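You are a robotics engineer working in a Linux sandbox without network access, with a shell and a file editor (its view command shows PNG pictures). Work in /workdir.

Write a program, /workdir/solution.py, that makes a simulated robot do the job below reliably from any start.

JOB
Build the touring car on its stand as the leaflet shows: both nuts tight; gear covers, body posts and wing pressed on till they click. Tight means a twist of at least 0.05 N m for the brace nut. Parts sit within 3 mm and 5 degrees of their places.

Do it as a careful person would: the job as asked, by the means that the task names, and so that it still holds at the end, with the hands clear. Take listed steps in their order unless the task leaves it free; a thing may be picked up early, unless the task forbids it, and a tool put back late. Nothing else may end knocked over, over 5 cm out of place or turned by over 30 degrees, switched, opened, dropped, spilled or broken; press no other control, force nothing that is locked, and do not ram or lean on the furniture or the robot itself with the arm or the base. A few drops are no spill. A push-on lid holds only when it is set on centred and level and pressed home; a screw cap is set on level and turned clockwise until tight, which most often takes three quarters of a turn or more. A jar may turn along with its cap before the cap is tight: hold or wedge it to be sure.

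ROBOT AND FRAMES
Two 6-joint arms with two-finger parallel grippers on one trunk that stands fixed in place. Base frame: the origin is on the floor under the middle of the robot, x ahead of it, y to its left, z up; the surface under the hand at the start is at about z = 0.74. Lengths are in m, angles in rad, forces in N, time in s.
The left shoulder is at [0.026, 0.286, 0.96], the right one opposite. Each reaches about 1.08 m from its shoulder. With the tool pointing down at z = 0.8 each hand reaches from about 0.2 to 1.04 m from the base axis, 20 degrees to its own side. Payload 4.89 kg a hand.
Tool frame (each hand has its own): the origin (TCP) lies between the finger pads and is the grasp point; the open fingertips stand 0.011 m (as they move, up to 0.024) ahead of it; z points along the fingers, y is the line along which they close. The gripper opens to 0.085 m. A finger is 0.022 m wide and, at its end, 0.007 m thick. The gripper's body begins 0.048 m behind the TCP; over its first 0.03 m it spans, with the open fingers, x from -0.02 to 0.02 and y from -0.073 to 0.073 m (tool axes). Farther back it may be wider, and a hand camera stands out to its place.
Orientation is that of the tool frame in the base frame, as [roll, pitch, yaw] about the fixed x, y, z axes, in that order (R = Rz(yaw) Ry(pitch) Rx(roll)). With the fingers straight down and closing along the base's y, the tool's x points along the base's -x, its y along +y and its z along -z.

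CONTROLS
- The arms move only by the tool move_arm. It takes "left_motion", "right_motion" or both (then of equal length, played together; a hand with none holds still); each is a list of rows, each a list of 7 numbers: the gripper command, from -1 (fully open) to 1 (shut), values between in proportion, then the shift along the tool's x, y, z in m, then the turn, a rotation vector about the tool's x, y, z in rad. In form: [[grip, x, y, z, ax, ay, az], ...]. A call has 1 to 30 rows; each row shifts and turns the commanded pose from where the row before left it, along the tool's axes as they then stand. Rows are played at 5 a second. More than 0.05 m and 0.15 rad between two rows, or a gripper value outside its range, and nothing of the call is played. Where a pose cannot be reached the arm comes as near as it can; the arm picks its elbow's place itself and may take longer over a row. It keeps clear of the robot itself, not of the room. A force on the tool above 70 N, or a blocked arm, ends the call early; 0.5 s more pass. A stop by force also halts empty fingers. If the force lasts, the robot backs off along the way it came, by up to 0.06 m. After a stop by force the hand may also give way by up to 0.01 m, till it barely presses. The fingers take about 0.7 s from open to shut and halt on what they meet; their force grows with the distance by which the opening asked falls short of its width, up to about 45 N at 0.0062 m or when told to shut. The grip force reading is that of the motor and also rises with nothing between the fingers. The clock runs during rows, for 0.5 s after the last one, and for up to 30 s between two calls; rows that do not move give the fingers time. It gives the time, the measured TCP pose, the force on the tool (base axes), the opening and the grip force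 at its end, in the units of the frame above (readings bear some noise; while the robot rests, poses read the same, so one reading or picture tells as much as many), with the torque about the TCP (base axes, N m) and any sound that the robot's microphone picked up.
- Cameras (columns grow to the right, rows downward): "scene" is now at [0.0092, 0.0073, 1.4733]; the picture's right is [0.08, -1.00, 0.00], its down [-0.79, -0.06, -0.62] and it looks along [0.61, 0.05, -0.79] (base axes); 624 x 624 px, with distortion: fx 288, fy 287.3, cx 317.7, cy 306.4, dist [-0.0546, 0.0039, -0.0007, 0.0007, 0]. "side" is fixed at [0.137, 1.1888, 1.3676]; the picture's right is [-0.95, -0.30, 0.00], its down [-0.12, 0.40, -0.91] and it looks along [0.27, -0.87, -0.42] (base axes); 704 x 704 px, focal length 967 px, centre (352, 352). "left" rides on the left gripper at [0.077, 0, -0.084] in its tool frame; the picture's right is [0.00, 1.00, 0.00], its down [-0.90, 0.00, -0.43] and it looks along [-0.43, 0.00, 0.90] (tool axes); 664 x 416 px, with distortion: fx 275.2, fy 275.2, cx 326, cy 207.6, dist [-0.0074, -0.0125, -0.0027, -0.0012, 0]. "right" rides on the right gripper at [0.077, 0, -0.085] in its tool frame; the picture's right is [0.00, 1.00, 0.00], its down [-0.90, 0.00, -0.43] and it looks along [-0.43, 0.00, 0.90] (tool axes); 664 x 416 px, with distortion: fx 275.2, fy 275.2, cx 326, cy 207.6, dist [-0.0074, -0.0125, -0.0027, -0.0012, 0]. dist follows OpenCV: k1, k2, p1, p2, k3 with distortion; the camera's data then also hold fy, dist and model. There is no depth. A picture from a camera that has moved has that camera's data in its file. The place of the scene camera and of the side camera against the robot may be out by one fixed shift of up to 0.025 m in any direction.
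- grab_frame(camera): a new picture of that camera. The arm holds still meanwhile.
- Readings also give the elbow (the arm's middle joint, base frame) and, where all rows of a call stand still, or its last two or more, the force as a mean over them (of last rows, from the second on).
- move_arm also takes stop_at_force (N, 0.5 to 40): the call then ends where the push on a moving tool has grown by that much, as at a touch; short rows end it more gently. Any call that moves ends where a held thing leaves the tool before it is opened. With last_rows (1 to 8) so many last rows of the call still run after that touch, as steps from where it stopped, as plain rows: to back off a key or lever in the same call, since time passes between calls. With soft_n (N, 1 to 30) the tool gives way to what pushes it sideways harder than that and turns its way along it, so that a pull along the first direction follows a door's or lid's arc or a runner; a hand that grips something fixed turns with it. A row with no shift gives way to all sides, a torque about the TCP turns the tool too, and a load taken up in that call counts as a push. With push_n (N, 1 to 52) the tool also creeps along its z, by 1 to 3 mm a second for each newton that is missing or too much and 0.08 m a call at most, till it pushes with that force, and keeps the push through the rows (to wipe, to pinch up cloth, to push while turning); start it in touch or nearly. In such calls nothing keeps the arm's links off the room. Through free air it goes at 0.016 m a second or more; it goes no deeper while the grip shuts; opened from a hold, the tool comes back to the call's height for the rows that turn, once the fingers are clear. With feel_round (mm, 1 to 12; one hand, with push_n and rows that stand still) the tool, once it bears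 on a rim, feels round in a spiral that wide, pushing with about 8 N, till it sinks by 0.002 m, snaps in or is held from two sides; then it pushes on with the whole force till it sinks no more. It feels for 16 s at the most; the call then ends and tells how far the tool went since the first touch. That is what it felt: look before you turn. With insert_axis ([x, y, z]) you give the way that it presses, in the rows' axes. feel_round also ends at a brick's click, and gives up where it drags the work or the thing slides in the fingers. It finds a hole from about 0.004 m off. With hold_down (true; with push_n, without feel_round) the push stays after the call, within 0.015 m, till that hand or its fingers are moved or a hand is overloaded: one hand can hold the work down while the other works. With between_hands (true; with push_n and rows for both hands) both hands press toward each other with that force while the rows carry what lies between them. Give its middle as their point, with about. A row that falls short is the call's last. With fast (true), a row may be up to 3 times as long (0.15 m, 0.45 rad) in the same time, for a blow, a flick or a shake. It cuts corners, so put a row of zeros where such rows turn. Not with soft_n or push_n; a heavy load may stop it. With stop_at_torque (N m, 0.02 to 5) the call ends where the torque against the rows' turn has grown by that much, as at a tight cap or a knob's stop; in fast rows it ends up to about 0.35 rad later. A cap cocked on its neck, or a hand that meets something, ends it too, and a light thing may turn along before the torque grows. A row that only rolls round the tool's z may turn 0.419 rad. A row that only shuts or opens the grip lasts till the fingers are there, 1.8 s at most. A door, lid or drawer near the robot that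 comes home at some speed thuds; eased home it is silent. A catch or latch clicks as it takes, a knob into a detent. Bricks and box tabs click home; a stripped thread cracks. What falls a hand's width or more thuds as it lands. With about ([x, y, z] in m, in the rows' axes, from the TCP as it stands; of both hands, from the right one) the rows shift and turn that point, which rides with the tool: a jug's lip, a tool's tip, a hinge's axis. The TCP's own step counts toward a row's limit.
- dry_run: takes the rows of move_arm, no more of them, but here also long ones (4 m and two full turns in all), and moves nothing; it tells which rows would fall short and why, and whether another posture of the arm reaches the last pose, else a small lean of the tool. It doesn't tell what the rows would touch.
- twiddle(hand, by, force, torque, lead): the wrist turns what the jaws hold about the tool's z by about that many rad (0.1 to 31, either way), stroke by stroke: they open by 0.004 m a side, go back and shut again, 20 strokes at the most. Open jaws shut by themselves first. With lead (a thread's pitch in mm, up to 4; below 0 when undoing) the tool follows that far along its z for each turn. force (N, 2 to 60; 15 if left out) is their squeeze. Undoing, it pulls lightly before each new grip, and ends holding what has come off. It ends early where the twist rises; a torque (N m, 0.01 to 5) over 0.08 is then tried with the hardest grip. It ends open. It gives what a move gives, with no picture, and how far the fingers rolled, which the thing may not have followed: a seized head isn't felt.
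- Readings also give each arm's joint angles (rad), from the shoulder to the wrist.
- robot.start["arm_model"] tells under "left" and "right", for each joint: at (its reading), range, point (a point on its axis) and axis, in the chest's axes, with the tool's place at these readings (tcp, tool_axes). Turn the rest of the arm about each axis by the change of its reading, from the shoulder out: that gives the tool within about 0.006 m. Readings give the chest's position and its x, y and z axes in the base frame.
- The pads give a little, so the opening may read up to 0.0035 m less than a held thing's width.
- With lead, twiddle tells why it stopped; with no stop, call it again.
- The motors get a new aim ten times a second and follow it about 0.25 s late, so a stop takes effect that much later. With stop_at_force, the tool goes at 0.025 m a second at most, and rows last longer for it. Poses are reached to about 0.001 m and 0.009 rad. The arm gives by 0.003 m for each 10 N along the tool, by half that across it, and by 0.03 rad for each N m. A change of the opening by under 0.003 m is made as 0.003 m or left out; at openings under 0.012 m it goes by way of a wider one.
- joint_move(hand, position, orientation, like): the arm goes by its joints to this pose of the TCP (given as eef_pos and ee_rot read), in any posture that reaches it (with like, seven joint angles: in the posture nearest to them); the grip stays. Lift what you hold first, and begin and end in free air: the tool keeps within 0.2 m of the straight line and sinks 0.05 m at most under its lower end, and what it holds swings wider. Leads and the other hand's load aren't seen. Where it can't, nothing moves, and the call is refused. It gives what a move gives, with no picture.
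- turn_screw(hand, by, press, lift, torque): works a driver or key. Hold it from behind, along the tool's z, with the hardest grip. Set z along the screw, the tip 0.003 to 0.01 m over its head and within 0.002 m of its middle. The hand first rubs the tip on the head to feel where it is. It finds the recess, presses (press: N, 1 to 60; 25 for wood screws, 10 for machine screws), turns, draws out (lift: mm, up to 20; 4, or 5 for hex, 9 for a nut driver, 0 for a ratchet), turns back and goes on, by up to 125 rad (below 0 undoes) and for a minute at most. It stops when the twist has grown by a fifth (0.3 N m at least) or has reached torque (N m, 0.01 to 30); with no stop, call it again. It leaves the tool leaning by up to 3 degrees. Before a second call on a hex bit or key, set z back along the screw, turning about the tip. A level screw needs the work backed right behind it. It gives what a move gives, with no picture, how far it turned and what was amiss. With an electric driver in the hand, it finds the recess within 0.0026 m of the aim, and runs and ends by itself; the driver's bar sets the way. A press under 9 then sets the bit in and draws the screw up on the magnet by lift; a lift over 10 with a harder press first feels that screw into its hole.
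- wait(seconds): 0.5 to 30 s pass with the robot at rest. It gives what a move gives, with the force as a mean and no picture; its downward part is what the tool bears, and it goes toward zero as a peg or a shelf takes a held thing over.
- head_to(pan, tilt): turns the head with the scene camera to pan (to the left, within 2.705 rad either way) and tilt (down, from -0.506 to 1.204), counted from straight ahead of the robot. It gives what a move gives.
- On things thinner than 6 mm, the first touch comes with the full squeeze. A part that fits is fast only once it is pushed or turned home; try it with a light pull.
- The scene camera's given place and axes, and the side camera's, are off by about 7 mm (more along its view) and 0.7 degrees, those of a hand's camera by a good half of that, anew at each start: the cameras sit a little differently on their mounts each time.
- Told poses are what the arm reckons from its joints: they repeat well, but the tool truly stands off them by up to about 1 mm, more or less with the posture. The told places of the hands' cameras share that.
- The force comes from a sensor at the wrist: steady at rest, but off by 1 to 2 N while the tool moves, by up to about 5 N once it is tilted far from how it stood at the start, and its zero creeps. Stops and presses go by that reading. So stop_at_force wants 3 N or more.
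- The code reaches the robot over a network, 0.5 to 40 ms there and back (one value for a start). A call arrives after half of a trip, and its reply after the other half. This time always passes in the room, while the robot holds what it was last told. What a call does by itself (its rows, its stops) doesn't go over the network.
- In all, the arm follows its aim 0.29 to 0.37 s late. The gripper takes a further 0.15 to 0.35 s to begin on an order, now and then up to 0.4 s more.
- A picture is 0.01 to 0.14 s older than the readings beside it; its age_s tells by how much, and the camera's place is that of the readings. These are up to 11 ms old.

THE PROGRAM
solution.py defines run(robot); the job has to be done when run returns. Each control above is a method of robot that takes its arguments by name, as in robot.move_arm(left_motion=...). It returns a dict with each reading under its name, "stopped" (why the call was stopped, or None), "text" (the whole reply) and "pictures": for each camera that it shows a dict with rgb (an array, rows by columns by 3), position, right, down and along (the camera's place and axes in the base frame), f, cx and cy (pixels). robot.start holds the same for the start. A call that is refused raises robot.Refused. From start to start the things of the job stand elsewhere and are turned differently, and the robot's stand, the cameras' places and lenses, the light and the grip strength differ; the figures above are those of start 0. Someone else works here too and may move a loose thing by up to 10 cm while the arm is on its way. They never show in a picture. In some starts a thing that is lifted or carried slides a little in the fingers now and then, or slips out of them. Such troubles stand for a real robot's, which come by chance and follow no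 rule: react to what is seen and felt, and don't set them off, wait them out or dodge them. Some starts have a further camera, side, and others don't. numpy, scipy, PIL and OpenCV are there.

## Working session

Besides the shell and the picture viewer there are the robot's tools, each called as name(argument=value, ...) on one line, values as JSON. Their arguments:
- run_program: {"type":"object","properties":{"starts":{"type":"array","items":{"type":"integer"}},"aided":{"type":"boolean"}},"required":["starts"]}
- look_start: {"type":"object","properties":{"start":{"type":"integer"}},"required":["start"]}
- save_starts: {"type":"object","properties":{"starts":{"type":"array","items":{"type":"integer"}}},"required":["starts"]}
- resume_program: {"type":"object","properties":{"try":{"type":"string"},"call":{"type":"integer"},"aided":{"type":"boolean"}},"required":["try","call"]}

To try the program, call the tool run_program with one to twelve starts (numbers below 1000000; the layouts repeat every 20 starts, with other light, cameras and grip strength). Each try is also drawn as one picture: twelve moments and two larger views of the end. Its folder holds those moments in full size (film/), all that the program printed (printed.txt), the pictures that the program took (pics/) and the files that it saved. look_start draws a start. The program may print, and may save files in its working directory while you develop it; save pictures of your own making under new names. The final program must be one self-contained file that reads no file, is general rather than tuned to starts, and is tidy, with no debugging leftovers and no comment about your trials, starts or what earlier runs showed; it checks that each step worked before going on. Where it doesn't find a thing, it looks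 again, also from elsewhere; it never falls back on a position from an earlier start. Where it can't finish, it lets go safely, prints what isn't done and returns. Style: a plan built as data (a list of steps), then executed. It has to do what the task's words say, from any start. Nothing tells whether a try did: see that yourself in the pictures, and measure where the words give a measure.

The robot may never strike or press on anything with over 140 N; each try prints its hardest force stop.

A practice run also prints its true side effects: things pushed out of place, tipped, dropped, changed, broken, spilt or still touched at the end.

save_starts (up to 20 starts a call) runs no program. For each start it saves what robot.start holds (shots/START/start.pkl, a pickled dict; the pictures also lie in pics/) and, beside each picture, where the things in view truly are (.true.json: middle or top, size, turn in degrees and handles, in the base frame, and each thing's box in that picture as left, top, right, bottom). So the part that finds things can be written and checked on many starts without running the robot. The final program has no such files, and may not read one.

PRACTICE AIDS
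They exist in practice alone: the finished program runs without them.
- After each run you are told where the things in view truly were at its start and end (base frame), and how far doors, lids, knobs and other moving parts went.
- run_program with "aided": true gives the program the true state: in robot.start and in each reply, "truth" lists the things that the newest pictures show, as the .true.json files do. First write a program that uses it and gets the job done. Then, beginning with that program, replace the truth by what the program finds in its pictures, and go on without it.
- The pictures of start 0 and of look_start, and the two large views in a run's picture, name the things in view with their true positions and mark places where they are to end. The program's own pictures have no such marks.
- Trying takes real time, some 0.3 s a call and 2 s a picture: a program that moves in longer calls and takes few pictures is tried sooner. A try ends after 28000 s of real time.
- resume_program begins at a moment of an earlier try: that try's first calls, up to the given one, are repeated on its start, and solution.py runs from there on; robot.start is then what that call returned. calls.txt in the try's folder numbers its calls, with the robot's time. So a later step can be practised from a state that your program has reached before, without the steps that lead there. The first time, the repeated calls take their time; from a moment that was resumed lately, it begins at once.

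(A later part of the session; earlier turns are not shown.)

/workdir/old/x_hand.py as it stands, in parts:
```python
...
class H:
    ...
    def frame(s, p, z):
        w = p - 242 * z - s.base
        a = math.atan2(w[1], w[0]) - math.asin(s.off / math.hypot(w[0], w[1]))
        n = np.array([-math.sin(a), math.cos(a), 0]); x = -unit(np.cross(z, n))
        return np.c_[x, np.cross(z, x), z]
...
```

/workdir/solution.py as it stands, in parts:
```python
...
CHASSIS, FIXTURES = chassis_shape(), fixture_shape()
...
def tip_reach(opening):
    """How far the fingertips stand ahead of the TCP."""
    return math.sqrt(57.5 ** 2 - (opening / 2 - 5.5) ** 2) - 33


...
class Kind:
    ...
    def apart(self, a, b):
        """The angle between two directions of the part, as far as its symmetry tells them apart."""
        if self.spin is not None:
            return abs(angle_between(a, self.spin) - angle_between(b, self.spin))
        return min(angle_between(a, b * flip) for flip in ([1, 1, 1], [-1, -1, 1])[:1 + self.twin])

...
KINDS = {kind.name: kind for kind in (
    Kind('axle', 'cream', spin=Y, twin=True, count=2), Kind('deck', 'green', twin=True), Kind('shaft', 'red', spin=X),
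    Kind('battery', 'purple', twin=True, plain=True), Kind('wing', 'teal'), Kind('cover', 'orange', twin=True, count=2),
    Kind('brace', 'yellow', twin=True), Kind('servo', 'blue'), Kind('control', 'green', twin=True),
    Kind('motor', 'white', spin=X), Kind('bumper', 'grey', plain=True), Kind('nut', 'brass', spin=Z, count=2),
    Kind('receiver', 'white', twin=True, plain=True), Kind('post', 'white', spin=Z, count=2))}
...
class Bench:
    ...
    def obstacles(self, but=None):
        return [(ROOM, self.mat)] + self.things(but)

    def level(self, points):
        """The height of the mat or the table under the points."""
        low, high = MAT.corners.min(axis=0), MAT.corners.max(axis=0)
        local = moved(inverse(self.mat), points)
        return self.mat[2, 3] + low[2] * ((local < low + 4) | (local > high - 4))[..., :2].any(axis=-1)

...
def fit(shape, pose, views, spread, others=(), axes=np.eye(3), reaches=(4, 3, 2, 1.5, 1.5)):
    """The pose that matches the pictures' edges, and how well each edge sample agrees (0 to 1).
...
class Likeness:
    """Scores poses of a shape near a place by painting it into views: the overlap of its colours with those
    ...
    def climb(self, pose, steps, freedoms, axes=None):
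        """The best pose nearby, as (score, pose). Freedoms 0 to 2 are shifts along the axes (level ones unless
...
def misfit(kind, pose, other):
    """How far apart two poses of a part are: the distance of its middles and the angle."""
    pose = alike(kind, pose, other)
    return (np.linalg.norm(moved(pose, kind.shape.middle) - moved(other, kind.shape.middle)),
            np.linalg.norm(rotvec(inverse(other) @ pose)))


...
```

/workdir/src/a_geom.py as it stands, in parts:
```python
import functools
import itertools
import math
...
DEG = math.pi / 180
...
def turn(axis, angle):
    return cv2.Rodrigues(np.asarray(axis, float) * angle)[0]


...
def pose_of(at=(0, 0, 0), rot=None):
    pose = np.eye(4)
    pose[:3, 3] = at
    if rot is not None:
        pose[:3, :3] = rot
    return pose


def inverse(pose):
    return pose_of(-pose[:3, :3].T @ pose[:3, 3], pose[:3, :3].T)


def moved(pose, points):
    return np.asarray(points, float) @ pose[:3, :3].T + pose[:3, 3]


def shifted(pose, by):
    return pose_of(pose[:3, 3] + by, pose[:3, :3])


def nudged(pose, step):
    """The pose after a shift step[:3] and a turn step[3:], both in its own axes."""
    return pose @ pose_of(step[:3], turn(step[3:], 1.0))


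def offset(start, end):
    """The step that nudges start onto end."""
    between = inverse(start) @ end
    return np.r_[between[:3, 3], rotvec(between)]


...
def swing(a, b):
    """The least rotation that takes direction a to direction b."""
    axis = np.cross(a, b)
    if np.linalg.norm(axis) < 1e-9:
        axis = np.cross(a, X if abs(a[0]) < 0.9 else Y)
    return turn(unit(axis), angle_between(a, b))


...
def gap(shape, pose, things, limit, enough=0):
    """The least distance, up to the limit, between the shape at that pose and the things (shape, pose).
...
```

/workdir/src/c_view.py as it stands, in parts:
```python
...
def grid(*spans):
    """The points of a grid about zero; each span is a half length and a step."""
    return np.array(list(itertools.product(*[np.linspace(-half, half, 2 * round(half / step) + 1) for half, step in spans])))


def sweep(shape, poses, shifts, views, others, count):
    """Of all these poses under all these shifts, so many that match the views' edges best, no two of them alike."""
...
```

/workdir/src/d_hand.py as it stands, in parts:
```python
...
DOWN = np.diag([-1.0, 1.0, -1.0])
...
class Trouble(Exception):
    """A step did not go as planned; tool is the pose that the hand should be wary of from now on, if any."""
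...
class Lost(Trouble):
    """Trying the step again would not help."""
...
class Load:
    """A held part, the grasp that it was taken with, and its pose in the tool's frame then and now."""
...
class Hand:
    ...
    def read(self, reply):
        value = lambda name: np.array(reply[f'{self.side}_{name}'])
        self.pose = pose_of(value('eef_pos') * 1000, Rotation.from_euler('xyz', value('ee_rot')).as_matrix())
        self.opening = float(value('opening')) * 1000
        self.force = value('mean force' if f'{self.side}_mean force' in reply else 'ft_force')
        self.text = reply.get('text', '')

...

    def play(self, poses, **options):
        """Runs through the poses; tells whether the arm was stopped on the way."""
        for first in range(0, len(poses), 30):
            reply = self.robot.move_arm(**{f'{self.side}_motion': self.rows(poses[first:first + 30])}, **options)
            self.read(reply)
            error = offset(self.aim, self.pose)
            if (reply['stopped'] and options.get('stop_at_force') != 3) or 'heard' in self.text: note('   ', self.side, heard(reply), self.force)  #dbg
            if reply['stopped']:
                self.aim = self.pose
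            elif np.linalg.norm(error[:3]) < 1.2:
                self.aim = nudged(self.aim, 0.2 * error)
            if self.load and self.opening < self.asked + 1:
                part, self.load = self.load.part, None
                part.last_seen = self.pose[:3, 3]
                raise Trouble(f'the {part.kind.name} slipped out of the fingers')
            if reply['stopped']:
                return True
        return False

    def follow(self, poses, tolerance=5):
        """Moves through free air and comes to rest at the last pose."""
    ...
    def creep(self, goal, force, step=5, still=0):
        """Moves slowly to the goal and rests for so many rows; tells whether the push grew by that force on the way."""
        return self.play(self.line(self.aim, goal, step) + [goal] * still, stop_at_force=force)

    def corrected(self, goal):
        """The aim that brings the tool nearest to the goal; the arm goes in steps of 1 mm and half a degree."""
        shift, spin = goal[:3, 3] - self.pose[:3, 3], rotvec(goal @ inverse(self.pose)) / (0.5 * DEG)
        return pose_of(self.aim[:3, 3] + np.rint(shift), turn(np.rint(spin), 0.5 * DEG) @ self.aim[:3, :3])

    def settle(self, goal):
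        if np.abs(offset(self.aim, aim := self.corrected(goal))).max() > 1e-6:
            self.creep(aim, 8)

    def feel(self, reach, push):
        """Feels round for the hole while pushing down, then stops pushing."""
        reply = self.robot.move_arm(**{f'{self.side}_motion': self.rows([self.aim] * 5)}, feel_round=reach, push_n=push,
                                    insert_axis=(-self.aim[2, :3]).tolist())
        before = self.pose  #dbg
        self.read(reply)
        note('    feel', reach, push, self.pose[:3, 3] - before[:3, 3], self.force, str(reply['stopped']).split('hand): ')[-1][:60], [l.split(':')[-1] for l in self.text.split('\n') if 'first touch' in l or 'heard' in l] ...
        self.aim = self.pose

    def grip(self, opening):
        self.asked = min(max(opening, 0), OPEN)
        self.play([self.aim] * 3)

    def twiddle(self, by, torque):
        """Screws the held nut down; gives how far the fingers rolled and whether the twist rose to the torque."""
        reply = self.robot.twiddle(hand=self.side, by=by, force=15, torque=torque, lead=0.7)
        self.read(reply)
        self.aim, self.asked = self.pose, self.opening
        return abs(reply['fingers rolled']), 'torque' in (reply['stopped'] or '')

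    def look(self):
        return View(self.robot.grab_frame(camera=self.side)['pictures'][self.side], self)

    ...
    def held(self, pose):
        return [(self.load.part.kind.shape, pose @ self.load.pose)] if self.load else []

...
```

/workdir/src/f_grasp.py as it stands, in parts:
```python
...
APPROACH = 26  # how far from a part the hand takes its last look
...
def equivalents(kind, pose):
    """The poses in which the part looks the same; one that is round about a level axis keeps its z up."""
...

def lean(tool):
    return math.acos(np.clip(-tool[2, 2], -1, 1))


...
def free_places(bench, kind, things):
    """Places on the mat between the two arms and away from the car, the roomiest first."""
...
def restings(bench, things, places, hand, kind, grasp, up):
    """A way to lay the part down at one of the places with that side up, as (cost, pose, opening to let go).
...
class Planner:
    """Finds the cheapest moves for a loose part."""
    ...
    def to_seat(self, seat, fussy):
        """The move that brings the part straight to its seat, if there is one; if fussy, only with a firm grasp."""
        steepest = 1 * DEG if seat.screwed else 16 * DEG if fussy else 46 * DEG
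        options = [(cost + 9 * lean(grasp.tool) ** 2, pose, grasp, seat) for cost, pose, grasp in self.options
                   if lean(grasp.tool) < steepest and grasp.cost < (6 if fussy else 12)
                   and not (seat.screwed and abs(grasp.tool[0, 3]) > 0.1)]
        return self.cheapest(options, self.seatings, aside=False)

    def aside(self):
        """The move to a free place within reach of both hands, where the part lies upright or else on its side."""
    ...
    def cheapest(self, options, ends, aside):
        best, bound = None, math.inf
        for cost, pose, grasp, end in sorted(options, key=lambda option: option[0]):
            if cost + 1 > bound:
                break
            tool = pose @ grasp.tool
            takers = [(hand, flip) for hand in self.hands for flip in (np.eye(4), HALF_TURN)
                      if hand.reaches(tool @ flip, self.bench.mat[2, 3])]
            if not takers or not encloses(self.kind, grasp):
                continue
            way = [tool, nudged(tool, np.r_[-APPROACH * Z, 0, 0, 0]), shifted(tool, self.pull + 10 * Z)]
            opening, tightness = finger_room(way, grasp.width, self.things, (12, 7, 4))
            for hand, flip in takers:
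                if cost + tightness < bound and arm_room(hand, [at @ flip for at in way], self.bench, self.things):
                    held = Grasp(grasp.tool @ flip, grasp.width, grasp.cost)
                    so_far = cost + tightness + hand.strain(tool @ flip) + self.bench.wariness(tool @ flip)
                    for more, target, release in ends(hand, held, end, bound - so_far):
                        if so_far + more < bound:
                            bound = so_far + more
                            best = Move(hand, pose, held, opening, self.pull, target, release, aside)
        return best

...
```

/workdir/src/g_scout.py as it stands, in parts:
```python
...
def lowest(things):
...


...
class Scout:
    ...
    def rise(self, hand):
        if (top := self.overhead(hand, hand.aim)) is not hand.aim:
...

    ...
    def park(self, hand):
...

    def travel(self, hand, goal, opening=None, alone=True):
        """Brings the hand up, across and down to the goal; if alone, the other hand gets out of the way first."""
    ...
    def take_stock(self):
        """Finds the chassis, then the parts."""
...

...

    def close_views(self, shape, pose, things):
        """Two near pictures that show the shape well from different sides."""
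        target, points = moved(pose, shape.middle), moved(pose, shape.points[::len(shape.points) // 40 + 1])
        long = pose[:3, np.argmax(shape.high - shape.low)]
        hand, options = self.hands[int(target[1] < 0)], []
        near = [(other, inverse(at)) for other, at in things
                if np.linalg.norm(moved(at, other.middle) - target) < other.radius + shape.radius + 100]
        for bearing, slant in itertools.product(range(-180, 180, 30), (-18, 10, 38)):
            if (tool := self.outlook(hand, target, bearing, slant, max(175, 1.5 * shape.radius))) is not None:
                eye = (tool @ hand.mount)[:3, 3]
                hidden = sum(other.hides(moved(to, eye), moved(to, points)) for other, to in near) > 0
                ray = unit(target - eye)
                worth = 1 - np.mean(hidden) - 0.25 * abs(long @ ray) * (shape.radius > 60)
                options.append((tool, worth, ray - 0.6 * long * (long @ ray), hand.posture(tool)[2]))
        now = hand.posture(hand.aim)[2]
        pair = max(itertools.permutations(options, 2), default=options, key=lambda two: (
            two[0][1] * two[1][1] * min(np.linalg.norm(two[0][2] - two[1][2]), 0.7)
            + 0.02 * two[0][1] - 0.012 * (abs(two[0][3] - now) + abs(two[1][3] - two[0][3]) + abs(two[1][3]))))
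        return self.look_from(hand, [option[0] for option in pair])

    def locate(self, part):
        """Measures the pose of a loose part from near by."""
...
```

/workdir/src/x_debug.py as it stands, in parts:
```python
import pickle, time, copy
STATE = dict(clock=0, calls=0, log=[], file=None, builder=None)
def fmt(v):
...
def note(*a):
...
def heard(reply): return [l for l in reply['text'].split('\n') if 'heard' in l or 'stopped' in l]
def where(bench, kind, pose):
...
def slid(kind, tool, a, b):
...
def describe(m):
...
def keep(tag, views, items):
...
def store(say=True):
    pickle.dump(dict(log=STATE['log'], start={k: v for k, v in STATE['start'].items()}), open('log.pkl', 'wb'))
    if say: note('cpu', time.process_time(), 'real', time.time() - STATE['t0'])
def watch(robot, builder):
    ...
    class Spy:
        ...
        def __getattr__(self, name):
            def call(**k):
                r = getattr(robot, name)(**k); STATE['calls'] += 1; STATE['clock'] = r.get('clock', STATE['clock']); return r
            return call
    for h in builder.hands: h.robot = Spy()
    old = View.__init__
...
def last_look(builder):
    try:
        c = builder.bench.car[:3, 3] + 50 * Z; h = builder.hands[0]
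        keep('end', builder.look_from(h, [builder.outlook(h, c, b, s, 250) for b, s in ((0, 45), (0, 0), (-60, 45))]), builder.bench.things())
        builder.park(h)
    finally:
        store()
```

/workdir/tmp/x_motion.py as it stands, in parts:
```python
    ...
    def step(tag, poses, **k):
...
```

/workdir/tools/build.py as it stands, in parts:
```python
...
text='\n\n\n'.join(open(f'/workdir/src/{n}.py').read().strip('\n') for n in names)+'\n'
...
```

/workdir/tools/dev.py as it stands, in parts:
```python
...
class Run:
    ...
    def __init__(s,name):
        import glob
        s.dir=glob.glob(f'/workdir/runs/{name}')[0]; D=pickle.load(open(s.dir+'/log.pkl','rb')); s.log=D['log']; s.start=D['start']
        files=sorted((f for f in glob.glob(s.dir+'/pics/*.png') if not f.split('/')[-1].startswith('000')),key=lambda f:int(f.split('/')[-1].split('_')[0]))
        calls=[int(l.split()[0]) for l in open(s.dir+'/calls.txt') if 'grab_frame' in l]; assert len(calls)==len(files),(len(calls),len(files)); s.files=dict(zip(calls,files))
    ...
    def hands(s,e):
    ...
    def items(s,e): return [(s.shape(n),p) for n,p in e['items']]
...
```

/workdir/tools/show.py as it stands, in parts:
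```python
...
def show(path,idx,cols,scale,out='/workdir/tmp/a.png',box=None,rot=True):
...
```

```bash
cd /workdir && cat > src/h_build.py <<'E'
# ---------------------------------------------------------------------------
# Building
# ---------------------------------------------------------------------------

ATTEMPTS = 12
SEARCH_WIDTHS = (3, 4, 5)
SUNK = 2.2  # a part that is felt to be less high than this over its seat has gone in
NUT_TORQUE = 0.1  # N m
NUT_TURN = 25  # a nut can't be tight before it has turned this far
PRESS_FORCE = 45


@dataclass(eq=False)
class Seat:
    """Where a part belongs in the car's frame. It begins to engage at the entry height over that place, and
    rests proud of it until it is screwed or pressed home. push is the force with which it may feel for its way
    and sunk how high it then is at most, once it is in. dodge is a level offset at which the part has to come
    down to the entry height."""
    name: str
    at: tuple
    entry: float
    proud: float = 0
    push: float = 8
    sunk: float = SUNK
    screwed: bool = False
    dodge: tuple = (0, 0)

    def __post_init__(self):
        self.kind = KINDS[self.name]
        self.poses = equivalents(self.kind, pose_of(self.at))
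        over = (self.entry + 3) * Z
        self.way = [over] + [over + (*self.dodge, rise) for rise in (0, 25)] * any(self.dodge)


@dataclass(eq=False)
class Step:
    """The seats that one step of the leaflet fills. Parts that click home are then pressed with both hands at
    once, so that the chassis doesn't tip: each spot is a place on its centre line (x, z) and the slope there."""
    title: str
    seats: list
    spots: tuple = ()


class Builder(Scout):
    """Takes the parts and fits them to the car."""

    def __init__(self, robot):
        super().__init__(robot)
        self.filled, self.clicks = {}, 0

    def refit_car(self, views):
        """Follows the chassis, which lies loose on its stand."""
        bench, hand = self.bench, views[0].hand
        others = bench.things()[2:] + hand.held(hand.pose)
        car, agreement = fit(CHASSIS, bench.car, views, (3, 3, 1, 0.005, 0.005, 0.02), others, reaches=(7, 5, 3, 2, 1.5, 1.5))
        note('    car', offset(bench.car, car)[:3], offset(bench.car, car)[3:] / DEG, agreement.mean(), len(agreement))  #dbg
        if agreement.sum() > 40:
            bench.car = car

    def refit_load(self, view):
        """Measures how far along the pads the part sits."""
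        load, tool = view.hand.load, view.hand.pose
        shape, taken = load.part.kind.shape, tool @ load.taken
        pose, agreement = fit(shape, taken, [view], (0.5, 0.1, 0.02, 1e-3, 1e-3, 1e-3), self.bench.things(), tool[:3, :3])
        note('    load', slid(load.part.kind, tool, taken, pose), agreement.mean(), len(agreement))  #dbg
        keep('load ' + load.part.kind.name, [view], [(shape, pose), (shape, taken), (CHASSIS, self.bench.car)])  #dbg
        load.pose = inverse(tool) @ pose

    def confirm(self, view, part, expected, fussy):
        """The pose of a part after a last look from just above it."""
        kind, things = part.kind, self.bench.things(but=part)
        likeness = Likeness(kind.shape, kind.key, [view], things, moved(expected, kind.shape.middle))
        fits = [fit(kind.shape, start, [view], (2, 2, 0.01, 1e-4, 1e-4, 0.05), things, reaches=(6, 4, 3, 2, 1.5))
                for start in (expected, likeness.climb(expected, (8, 4, 2), (0, 1, 5))[1])]
        pose, agreement = max(fits, key=lambda pair: likeness(pair[0]) + pair[1].mean() + 0.15 * (pair is fits[0]))
        note('    before grasp', [(moved(p, kind.shape.middle) - moved(expected, kind.shape.middle), misfit(kind, p, expected)[1] / DEG, w.mean(), likeness(p)) for p, w in fits])  #dbg
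        keep('grasp ' + kind.name, [view], [(kind.shape, pose), (kind.shape, expected)])  #dbg
        if likeness(pose) + 2 * agreement.mean() < (1.0 if fussy else 0.6) or misfit(kind, pose, expected)[0] > 3:
            raise Trouble(f'the {kind.name} is no longer where it was')
        return pose

    def take(self, part, move, fussy):
        """Grasps the part and lifts it."""
        hand, grasp, name = move.hand, move.grasp, part.kind.name
        self.travel(hand, backed(move.pose @ grasp.tool), move.opening)
        pose = self.confirm(hand.look(), part, move.pose, fussy)
        tool = pose @ grasp.tool
        hand.settle(backed(tool))
        stopped = hand.creep(hand.corrected(tool), 5, step=4)
        if stopped and np.linalg.norm(hand.pose[:3, 3] - tool[:3, 3]) > 2.5:
            raise Trouble(f'the fingers met something at the {name}', tool)
        hand.settle(tool)
        error = offset(hand.pose, tool)
        hand.grip(grasp.width - 8)
        note('    gripped', hand.opening, 'of', grasp.width, 'off', error[:3], error[3:] / DEG, hand.force)  #dbg
        if not hand.asked + 1.5 < hand.opening < grasp.width + 2:
            hand.grip(move.opening)
            raise Trouble(f'the fingers did not close well on the {name}', tool)
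        taken = nudged(np.eye(4), error * [1, 0, 1, 0, 1, 0]) @ inverse(grasp.tool)
        hand.load, part.pose = Load(part, grasp, taken, taken), None
        for way in [move.pull] * bool(move.pull.any()) + [12 * Z]:
            hand.creep(shifted(hand.aim, way), 12, step=4)
        self.rise(hand)
        self.refit_load(hand.look())

    def let_go(self, hand, opening):
        """Opens the fingers and draws them back; gives the pose in which the part was left."""
        pose, hand.load = hand.pose @ hand.load.pose, None
        hand.grip(opening)
        hand.creep(backed(hand.aim), 8, still=1)
        return pose

    def lay_down(self, hand, target, opening):
        part = hand.load.part
        self.travel(hand, shifted(target, 15 * Z) @ inverse(hand.load.pose))
        self.refit_load(hand.look())
        if hand.creep(shifted(target, -1.5 * Z) @ inverse(hand.load.pose), 3, step=1.5):
            hand.follow([shifted(hand.aim, 0.7 * Z)])
        pose = self.let_go(hand, opening)
        note('    laid', where(self.bench, part.kind, pose))  #dbg
        part.pose = shifted(pose, (self.bench.level(pose[:3, 3]) - lowest([(part.kind.shape, pose)])) * Z)

    def insert(self, hand, seat, target):
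        """Lowers the held part into its seat, and feels round for the way in where it meets the rim."""
        bench, load = self.bench, hand.load

        def tool(way):
            return bench.car @ shifted(target, way) @ inverse(load.pose)

        def height():
            return (inverse(bench.car) @ hand.pose @ load.pose)[2, 3] - seat.at[2] - seat.proud

        self.travel(hand, tool(seat.way[-1] + 2 * Z))
        for way in seat.way[-2::-1]:
            hand.creep(tool(way), 5, step=3)
        for reach in SEARCH_WIDTHS:
            view = hand.look()
            self.refit_car([view])
            self.refit_load(view)
            hand.settle(tool(seat.way[0]))
            top = hand.aim
            hand.creep(shifted(hand.corrected(tool(seat.proud * Z)), -3 * Z), 3, step=1.5)
            note('    down', height(), 'off', offset(tool(np.zeros(3)), hand.pose)[3:] / DEG, (inverse(bench.car) @ hand.pose @ load.pose)[:2, 3] - seat.at[:2], hand.force)  #dbg
            if height() < 0.8:
                return
            hand.feel(reach, seat.push)
            note('    felt', height(), 'off', offset(tool(np.zeros(3)), hand.pose)[3:] / DEG, (inverse(bench.car) @ hand.pose @ load.pose)[:2, 3] - seat.at[:2])  #dbg
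            if height() < (seat.sunk if reach < SEARCH_WIDTHS[-1] else SUNK):
                return
            hand.creep(shifted(hand.aim, (top[2, 3] - hand.aim[2, 3] + 1) * Z), 10, step=3, still=1)
        raise Trouble(f'the {seat.name} does not go into its seat', tool(np.zeros(3)))

    def screw(self, hand, seat):
        """Turns the nut down its stud, centring the fingers on it anew for each series of strokes.
        Tells whether it got tight."""
        opening, turned, hand.load = hand.load.grasp.width + 8, 0, None
        for _ in range(7):
            hand.grip(opening)
            self.refit_car([hand.look()])
            height = 6 + seat.proud * max(0, 1 - turned / 40) - tip_reach(16)
            upright = swing(hand.aim[:3, 2], -self.bench.car[:3, 2]) @ hand.aim[:3, :3]
            goal = pose_of(moved(self.bench.car, seat.at) + (height + 2 * tip_reach(16)) * Z, upright)
            note('    centre', goal[:3, 3] - hand.pose[:3, 3])  #dbg
            hand.settle(goal)
            rolled, tight = hand.twiddle(31, NUT_TORQUE)
            turned += rolled
            note('    twiddle', rolled, tight, hand.text.split('strokes')[-1].split())  #dbg
            if tight and turned > NUT_TURN:
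                break
        hand.grip(opening)
        hand.creep(backed(hand.aim), 8, still=1)
        return tight and turned > NUT_TURN

    def inspect(self, hand, part, views):
        """Where a fitted part truly is, in the base frame, by these views and two more; None if it doesn't show."""
        kind, bench = part.kind, self.bench
        views = views + self.close_views(kind.shape, bench.car @ part.pose, bench.things(but=part), hand)
        self.refit_car(views)
        due, things = bench.car @ part.pose, bench.things(but=part)
        likeness = Likeness(kind.shape, kind.key, views, things, moved(due, kind.shape.middle))
        starts = [due] + sweep(kind.shape, [shifted(due, 3 * Z)], grid((5, 1), (5, 1), (5, 1)), views, things, 2)
        fits = [fit(kind.shape, start, views, (2, 2, 2, 0.04, 0.04, 0.04), things) for start in starts]
        pose, agreement = max(fits, key=lambda pair: likeness(pair[0]) + 2 * pair[1].mean() + 0.15 * (pair is fits[0]))
        note('    seated', [(moved(inverse(bench.car) @ p, kind.shape.middle) - moved(part.pose, kind.shape.middle), misfit(kind, p, due)[1] / DEG, w.mean(), likeness(p)) for p, w in fits])  #dbg
        keep('seat ' + kind.name, views, [(kind.shape, pose), (kind.shape, due), (CHASSIS, bench.car)])  #dbg
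        return pose if likeness(pose) + 2 * agreement.mean() > 0.75 else None

    def unseat(self, seat, pose, message):
        """Counts the seat's part as loose again."""
        part = self.filled.pop(seat)
        part.pose, part.fitted, part.last_seen = pose, False, moved(self.bench.car, seat.at)
        raise Trouble(message)

    def check_seat(self, hand, seat):
        """Looks whether the part has stayed in its seat."""
        part = self.filled[seat]
        pose = self.inspect(hand, part, [hand.look()])
        distance, angle = (math.inf, 0) if pose is None else misfit(part.kind, pose, self.bench.car @ part.pose)
        if distance > (5 if seat.screwed else 1.7 if seat.proud else 2.4) or angle > 4 * DEG + 1.5 / part.kind.shape.radius:
            self.unseat(seat, pose, f'the {seat.name} is not in its seat')

    def recover(self, hand):
        """Frees the hand after a failure: what it holds goes onto a free place."""
        if hand.load:
            load, bench = hand.load, self.bench
            kind, things = load.part.kind, bench.obstacles()
            hand.creep(shifted(hand.aim, 20 * Z), 10, step=3)
            places, top = free_places(bench, kind, things), (hand.pose @ load.pose)[2, :3]
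            for up in sorted(kind.ups, key=lambda up: kind.apart(up, top)):
                for _, target, opening in restings(bench, things, places, hand, kind, load.grasp, up):
                    return self.lay_down(hand, target, opening)
            raise Lost(f'there is no place to lay the {kind.name} down')
        self.rise(hand)

    def next_part(self, seat):
        """A loose part that lies where the seated one is to be, or else the nearest that fits the seat."""
        bench, place = self.bench, moved(self.bench.car, seat.at)
        seated, chassis = [(seat.kind.shape, bench.car @ seat.poses[0])], [(CHASSIS, bench.car)]
        loose = [part for part in bench.parts if not part.fitted]
        for part in loose:
            if part.pose is not None and part.kind is not seat.kind:
                if gap(part.kind.shape, part.pose, seated, 20) < gap(part.kind.shape, part.pose, chassis, 23) - 3:
                    return part
        spots = {part: part.last_seen if part.pose is None else part.pose[:3, 3] for part in loose if part.kind is seat.kind}
        return min(spots, key=lambda part: math.inf if spots[part] is None else np.linalg.norm(spots[part] - place))

    def fill(self, seat, fussy):
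        """Makes one move toward filling the seat."""
        part = self.next_part(seat)
        self.locate(part)
        planner, fits = Planner(self.bench, self.hands, part), part.kind is seat.kind
        move = fits and planner.to_seat(seat, fussy) or planner.aside() or fits and planner.to_seat(seat, False)
        if not move:
            raise Trouble(f'the fingers can not get at the {part.kind.name}')
        note('  move', describe(move))  #dbg
        hand = move.hand
        self.take(part, move, fussy)
        if move.aside:
            return self.lay_down(hand, move.target, move.release)
        self.insert(hand, seat, move.target)
        part.pose, part.fitted, self.filled[seat] = shifted(move.target, seat.proud * Z), True, part
        if not seat.screwed:
            self.let_go(hand, move.release)
            self.check_seat(hand, seat)
        elif self.screw(hand, seat):
            part.pose = move.target
        else:
            self.check_seat(hand, seat)
            raise Lost('the nut does not get tight')

    def push_together(self, aims):
        rows = {f'{hand.side}_motion': hand.rows([aim] * 3) for hand, aim in zip(self.hands, aims)}
        reply = self.hands[0].robot.move_arm(**rows)
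        for hand in self.hands:
            hand.read(reply)
            hand.aim = hand.pose if reply['stopped'] else hand.aim
        self.clicks += reply['text'].count('snap')
        note('    press', [(hand.pose[:3, 3], hand.force) for hand in self.hands], heard(reply))  #dbg

    def press(self, step):
        """Presses the step's parts home, ever harder till each has clicked."""
        bench, tools = self.bench, {}
        for hand, (x, z, slope) in zip(self.hands, sorted(step.spots, key=lambda spot: -spot[0] * bench.car[1, 0])):
            facing = DOWN @ turn(Z, math.pi * (x > 0))
            tools[hand] = bench.car @ pose_of((x, 0, z), turn(Y, -slope * DEG) @ facing) @ pose_of(-tip_reach(0) * Z)
        for number, hand in enumerate(sorted(self.hands, key=lambda hand: hand.sign * hand.aim[1, 3])):
            self.travel(hand, shifted(tools[hand], 8 * Z), 0, alone=number == 0)
        idle = [hand.force for hand in self.hands]
        for hand in self.hands:
            hand.creep(shifted(hand.aim, -12 * Z), 3, step=1.5)
            note('    touch', hand.side, hand.pose[:3, 3] - tools[hand][:3, 3], hand.force)  #dbg
        rest = [hand.aim for hand in self.hands]
        for _ in range(14):
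            pushes = [hand.force - zero for hand, zero in zip(self.hands, idle)]
            if self.clicks < len(step.seats) and max(push[2] for push in pushes) < PRESS_FORCE:
                self.push_together([shifted(hand.aim, push * [0.15, 0.15, 0] - 2.5 * Z) for hand, push in zip(self.hands, pushes)])
        self.push_together(rest)
        self.push_together([shifted(aim, 25 * Z) for aim in rest])
        for hand in self.hands:
            self.park(hand)
        self.check_home(step)

    def check_home(self, step):
        """Unless all have clicked, looks which of the step's parts still stands proud."""
        heights = {}
        for seat in step.seats:
            part = self.filled[seat]
            part.pose = pose_of(seat.at, part.pose[:3, :3])
            if self.clicks < len(step.seats):
                pose = self.inspect(None, part, [])
                heights[seat] = (math.inf if pose is None else (inverse(self.bench.car) @ pose)[2, 3] - seat.at[2]), pose
        for seat, (height, pose) in sorted(heights.items(), key=lambda item: -item[1][0])[:1]:
            if height > 1:
                self.unseat(seat, pose, f'the {seat.name} has not clicked home')

    def carry_out(self, step):
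        """Does a step of the plan; after a failure it frees the hands and tries again."""
        tries, failed, self.clicks = collections.Counter(), False, 0
        while (seat := next((seat for seat in step.seats if seat not in self.filled), None)) or step.spots:
            tries[seat] += 1
            if tries[seat] > ATTEMPTS:
                raise Lost('it has failed too often')
            try:
                for hand in self.hands if failed else ():
                    self.recover(hand)
                failed = False
                if not seat:
                    return self.press(step)
                note(seat.name, seat.at)  #dbg
                self.fill(seat, fussy=tries[seat] <= 4)
            except Lost:
                raise
            except Trouble as trouble:
                print(f'Trying again: {trouble}.')
                self.bench.mishaps += [trouble.tool] * (trouble.tool is not None)
                failed = True

    def leave(self):
        """Lays down what is still held and takes the hands clear."""
        for hand in self.hands if self.bench else ():
            self.recover(hand)
            self.park(hand)
E
cat > src/z_plan.py <<'E'
# ---------------------------------------------------------------------------
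# The leaflet
# ---------------------------------------------------------------------------

PLAN = [
    Step('battery', [Seat('battery', (14, -35, 22), entry=6)]),
    Step('battery brace', [Seat('brace', (14, -35, 41), entry=12)]),
    Step('brace nuts', [Seat('nut', (x, -35, 45), entry=8, proud=4.5, push=5, screwed=True) for x in (-32, 60)]),
    Step('speed control', [Seat('control', (-16.5, 33, 22), entry=6)]),
    Step('steering servo', [Seat('servo', (-55.3, 33, 22), entry=6)]),
    Step('receiver', [Seat('receiver', (-56, -35, 22), entry=6)]),
    Step('motor', [Seat('motor', (30, 27.1, 41.6), entry=14)]),
    Step('axles', [Seat('axle', (x, 0, 41.6), entry=18) for x in (-100, 100)]),
    Step('drive shaft', [Seat('shaft', (0, 0, 41.5), entry=15)]),
    Step('gear covers', [Seat('cover', (x, 0, 46.75), entry=5, proud=2, sunk=-1.1) for x in (-100, 100)],
         spots=((-100, 59.25, 0), (100, 59.25, 0))),
    Step('top deck', [Seat('deck', (0, 0, 61.5), entry=13, push=4, sunk=3)]),
    Step('body posts', [Seat('post', (x, 0, 64.5), entry=10, proud=2, push=5) for x in (-131, 131)],
         spots=((-131, 96.5, 0), (131, 96.5, 0))),
    Step('wing', [Seat('wing', (152, 0, 51), entry=11, proud=2, push=5)], spots=((-95, 64.5, 0), (155, 80.7, 10))),
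    Step('bumper', [Seat('bumper', (-151.5, 0, 22), entry=18, push=5, dodge=(-6, 0))]),
]


def run(robot):
    builder, to_do = Builder(robot), list(PLAN)
    watch(robot, builder)  #dbg
    try:
        builder.take_stock()
        while to_do:
            builder.carry_out(to_do[0])
            to_do.pop(0)
        print('The car is built.')
    except (Trouble, robot.Refused) as trouble:
        print(f'Stopped: {trouble}. Not done: {", ".join(step.title for step in to_do)}.')
    finally:  #dbg
        store()  #dbg
    try:
        builder.leave()
    except (Trouble, robot.Refused) as trouble:
        print(f'The hands could not be taken clear: {trouble}.')
    last_look(builder)  #dbg
E
python - <<'E'
def sub(p,a,b,n=1):
    s=open(p).read(); assert s.count(a)>=1,(p,a); assert n!=1 or s.count(a)==1,(p,a,s.count(a)); open(p,'w').write(s.replace(a,b))
sub('src/a_geom.py',"import functools\n","import collections\nimport functools\n")
sub('src/h_build.py',"""            height = 6 + seat.proud * max(0, 1 - turned / 40) - tip_reach(16)
""","""            height = 5.5 + seat.proud * max(0, 1 - turned / 40) + tip_reach(opening)
""")
sub('src/h_build.py',"(height + 2 * tip_reach(16)) * Z","height * Z")
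sub('src/h_build.py',"if height() < (seat.sunk if reach < SEARCH_WIDTHS[-1] else SUNK):","if height() < (seat.sunk if reach < SEARCH_WIDTHS[-1] else max(seat.sunk, SUNK)):")
sub('src/f_grasp.py',"def lean(tool):",'''def backed(tool):
    return tool @ pose_of(-APPROACH * Z)


def lean(tool):''')
sub('src/f_grasp.py',"way = [tool, nudged(tool, np.r_[-APPROACH * Z, 0, 0, 0]), shifted","way = [tool, backed(tool), shifted")
sub('src/g_scout.py','def close_views(self, shape, pose, things):','def close_views(self, shape, pose, things, hand=None):')
sub('src/g_scout.py','hand, options = self.hands[int(target[1] < 0)], []','hand, options = hand or self.hands[int(target[1] < 0)], []')
sub('src/d_hand.py',"if self.load and self.opening < self.asked + 1:","if self.load and (self.opening < self.asked + 1 or 'left the tool' in self.text):")
sub('src/d_hand.py','''            reply = self.robot.move_arm(**{f'{self.side}_motion': self.rows(poses[first:first + 30])}, **options)
            self.read(reply)
''','''            reply = self.move(poses[first:first + 30], **options)
''')
sub('src/d_hand.py','''            if self.load and (self.opening < self.asked + 1 or 'left the tool' in self.text):
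                part, self.load = self.load.part, None
                part.last_seen = self.pose[:3, 3]
                raise Trouble(f'the {part.kind.name} slipped out of the fingers')
            if reply['stopped']:
                return True
        return False
''','''        return False
''')
sub('src/d_hand.py','''            if reply['stopped']:
                self.aim = self.pose
            elif np.linalg.norm(error[:3]) < 1.2:
''','''            if reply['stopped']:
                return True
            if np.linalg.norm(error[:3]) < 1.2:
''')
sub('src/d_hand.py','''    def play(self, poses, **options):
''','''    def move(self, poses, **options):
        """One call of the arm; notices when the load is lost."""
        before = self.aim
        try:
            reply = self.robot.move_arm(**{f'{self.side}_motion': self.rows(poses)}, **options)
        except self.robot.Refused as refusal:
            self.aim = before
            raise Trouble(f'the {self.side} arm refused: {refusal}', poses[-1])
        self.read(reply)
        if (reply['stopped'] and options.get('stop_at_force') != 3 and 'feel_round' not in options) or 'heard' in self.text: note('   ', self.side, heard(reply), self.force)  #dbg
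        if reply['stopped']:
            self.aim = self.pose
        if self.load and (self.opening < self.asked + 1 or 'left the tool' in self.text):
            part, self.load = self.load.part, None
            part.last_seen = self.pose[:3, 3]
            raise Trouble(f'the {part.kind.name} slipped out of the fingers')
        return reply

    def play(self, poses, **options):
''')
sub('src/d_hand.py','''            if (reply['stopped'] and options.get('stop_at_force') != 3) or 'heard' in self.text: note('   ', self.side, heard(reply), self.force)  #dbg
''','')
sub('src/d_hand.py','''        reply = self.robot.move_arm(**{f'{self.side}_motion': self.rows([self.aim] * 5)}, feel_round=reach, push_n=push,
                                    insert_axis=(-self.aim[2, :3]).tolist())
        before = self.pose  #dbg
        self.read(reply)
        note('    feel', reach, push, self.pose[:3, 3] - before[:3, 3], self.force, str(reply['stopped']).split('hand): ')[-1][:60], [l.split(':')[-1] for l in self.text.split('\\n') if 'first touch' in l or 'heard' in l])  #dbg
''','''        before = self.pose  #dbg
        self.move([self.aim] * 5, feel_round=reach, push_n=push, insert_axis=(-self.aim[2, :3]).tolist())
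        note('    feel', reach, push, self.pose[:3, 3] - before[:3, 3], self.force, [l.split(':')[-1][:50] for l in self.text.split('\\n') if 'first touch' in l or 'stopped' in l])  #dbg
''')
sub('src/x_debug.py',"STATE['clock'] = r.get('clock', STATE['clock']); return r","""STATE['clock'] = r.get('clock', STATE['clock'])
                if name == 'grab_frame' and 'truth' in r: STATE['truth'][STATE['calls']] = r['truth']
                return r""")
sub('src/x_debug.py',"file=None, builder=None)","file=None, builder=None, truth={})")
sub('src/x_debug.py',"dict(log=STATE['log'], start","dict(log=STATE['log'], truth=STATE['truth'], start")
sub('src/x_debug.py',"""        builder.park(h)
    finally:""","""        builder.park(h)
    except Exception as e:
        note('last look failed', repr(e))
    finally:""")
sub('tools/dev.py',"s.start=D['start']\n","s.start=D['start']; s.truth=D.get('truth',{})\n")
E
python tools/build.py && python -c "
import solution" && sed -n '/def move/,/def follow/p' src/d_hand.py; cat tmp/t12.py
```

```text
2076 lines
    def move(self, poses, **options):
        """One call of the arm; notices when the load is lost."""
        before = self.aim
        try:
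            reply = self.robot.move_arm(**{f'{self.side}_motion': self.rows(poses)}, **options)
        except self.robot.Refused as refusal:
            self.aim = before
            raise Trouble(f'the {self.side} arm refused: {refusal}', poses[-1])
        self.read(reply)
        if (reply['stopped'] and options.get('stop_at_force') != 3 and 'feel_round' not in options) or 'heard' in self.text: note('   ', self.side, heard(reply), self.force)  #dbg
        if reply['stopped']:
            self.aim = self.pose
        if self.load and (self.opening < self.asked + 1 or 'left the tool' in self.text):
            part, self.load = self.load.part, None
            part.last_seen = self.pose[:3, 3]
            raise Trouble(f'the {part.kind.name} slipped out of the fingers')
        return reply

    def play(self, poses, **options):
        """Runs through the poses; tells whether the arm was stopped on the way."""
        for first in range(0, len(poses), 30):
            reply = self.move(poses[first:first + 30], **options)
            error = offset(self.aim, self.pose)
            if reply['stopped']:
                return True
            if np.linalg.norm(error[:3]) < 1.2:
                self.aim = nudged(self.aim, 0.2 * error)
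        return False

    def follow(self, poses, tolerance=5):
import sys; sys.path.insert(0,'/workdir/tools')
from dev import *
loadsrc('a_geom','b_shapes','c_kinds','d_hand','c_view','e_find','f_grasp','g_seats')
M=pickle.load(open('data/mounts.pkl','rb')); verbose=len(sys.argv)>2
for k in eval(sys.argv[1]):
    D=pickle.load(open(f'data/s{k}.pkl','rb'))
    class R: start=D['start']
    hands=[Hand(R,s) for s in('left','right')]; bench=Bench(M[k]['leftcar']); bench.mat=pose_of(D['C'],turn(Z,-90*DEG))
    for part,(n,p,sc) in zip(bench.parts,pickle.load(open(f'data/found{k}.pkl','rb'))): assert n==part.kind.name; part.pose=p
    line=f'{k}:'; T=time.time()
    for seat in SEATS:
        part=min((p for p in bench.parts if p.kind is seat.kind and not p.fitted),key=lambda p:np.linalg.norm(p.pose[:3,3]-moved(bench.car,seat.at)))
        for o in bench.parts:
            if o is not part and not o.fitted and gap(o.kind.shape,o.pose,[(seat.kind.shape,bench.car@seat.poses[0])],20)<gap(o.kind.shape,o.pose,[(CHASSIS,bench.car)],23)-3:
                m=Planner(bench,hands,o).aside(); line+=f' ASIDE {o.kind.name} for {seat.name} {m and moved(inverse(bench.car),m.target[:3,3]).round()}'
                if m: o.pose=m.target
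        for n in range(5):
            t=time.time()
            P=Planner(bench,hands,part); m=P.to_seat(seat,n<2) or P.aside()
            if m: m.direct=not m.aside; m.cost=m.grasp.cost
            else: line+=f' {seat.name} FAIL'; part.pose=pose_of(seat.at); part.fitted=True; break
            g=m.grasp.tool; tip=g[:3,3]+g[:3,2]*tip_reach(m.grasp.width)
            txt=f" {seat.name}{'' if m.direct else '>'}[{m.hand.side[0]} c{m.cost:.1f} w{m.grasp.width:.0f}+{m.opening-m.grasp.width:.0f}/{m.release-m.grasp.width:.0f} tip{tip.round().astype(int).tolist()} l{lean(m.pose@g)/DEG:.0f}/{lean(m.target@g)/DEG:.0f}{' pull%d'%np.linalg.norm(m.pull) if m.pull.any() else ''} {time.time()-t:.1f}s]".replace(', ',',')
            if verbose: line+='\n'+txt
            elif seat.name=='post' and m.cost<9 and n<2 and time.time()-t<4: pass
            elif not m.direct or m.cost>5 or m.pull.any() or time.time()-t>4 or (lean(m.target@g)>0.1 and 1): line+=txt
            part.pose=m.target
            if m.direct: part.fitted=True; break
    print(line,f'{time.time()-T:.0f}s',flush=True)
```

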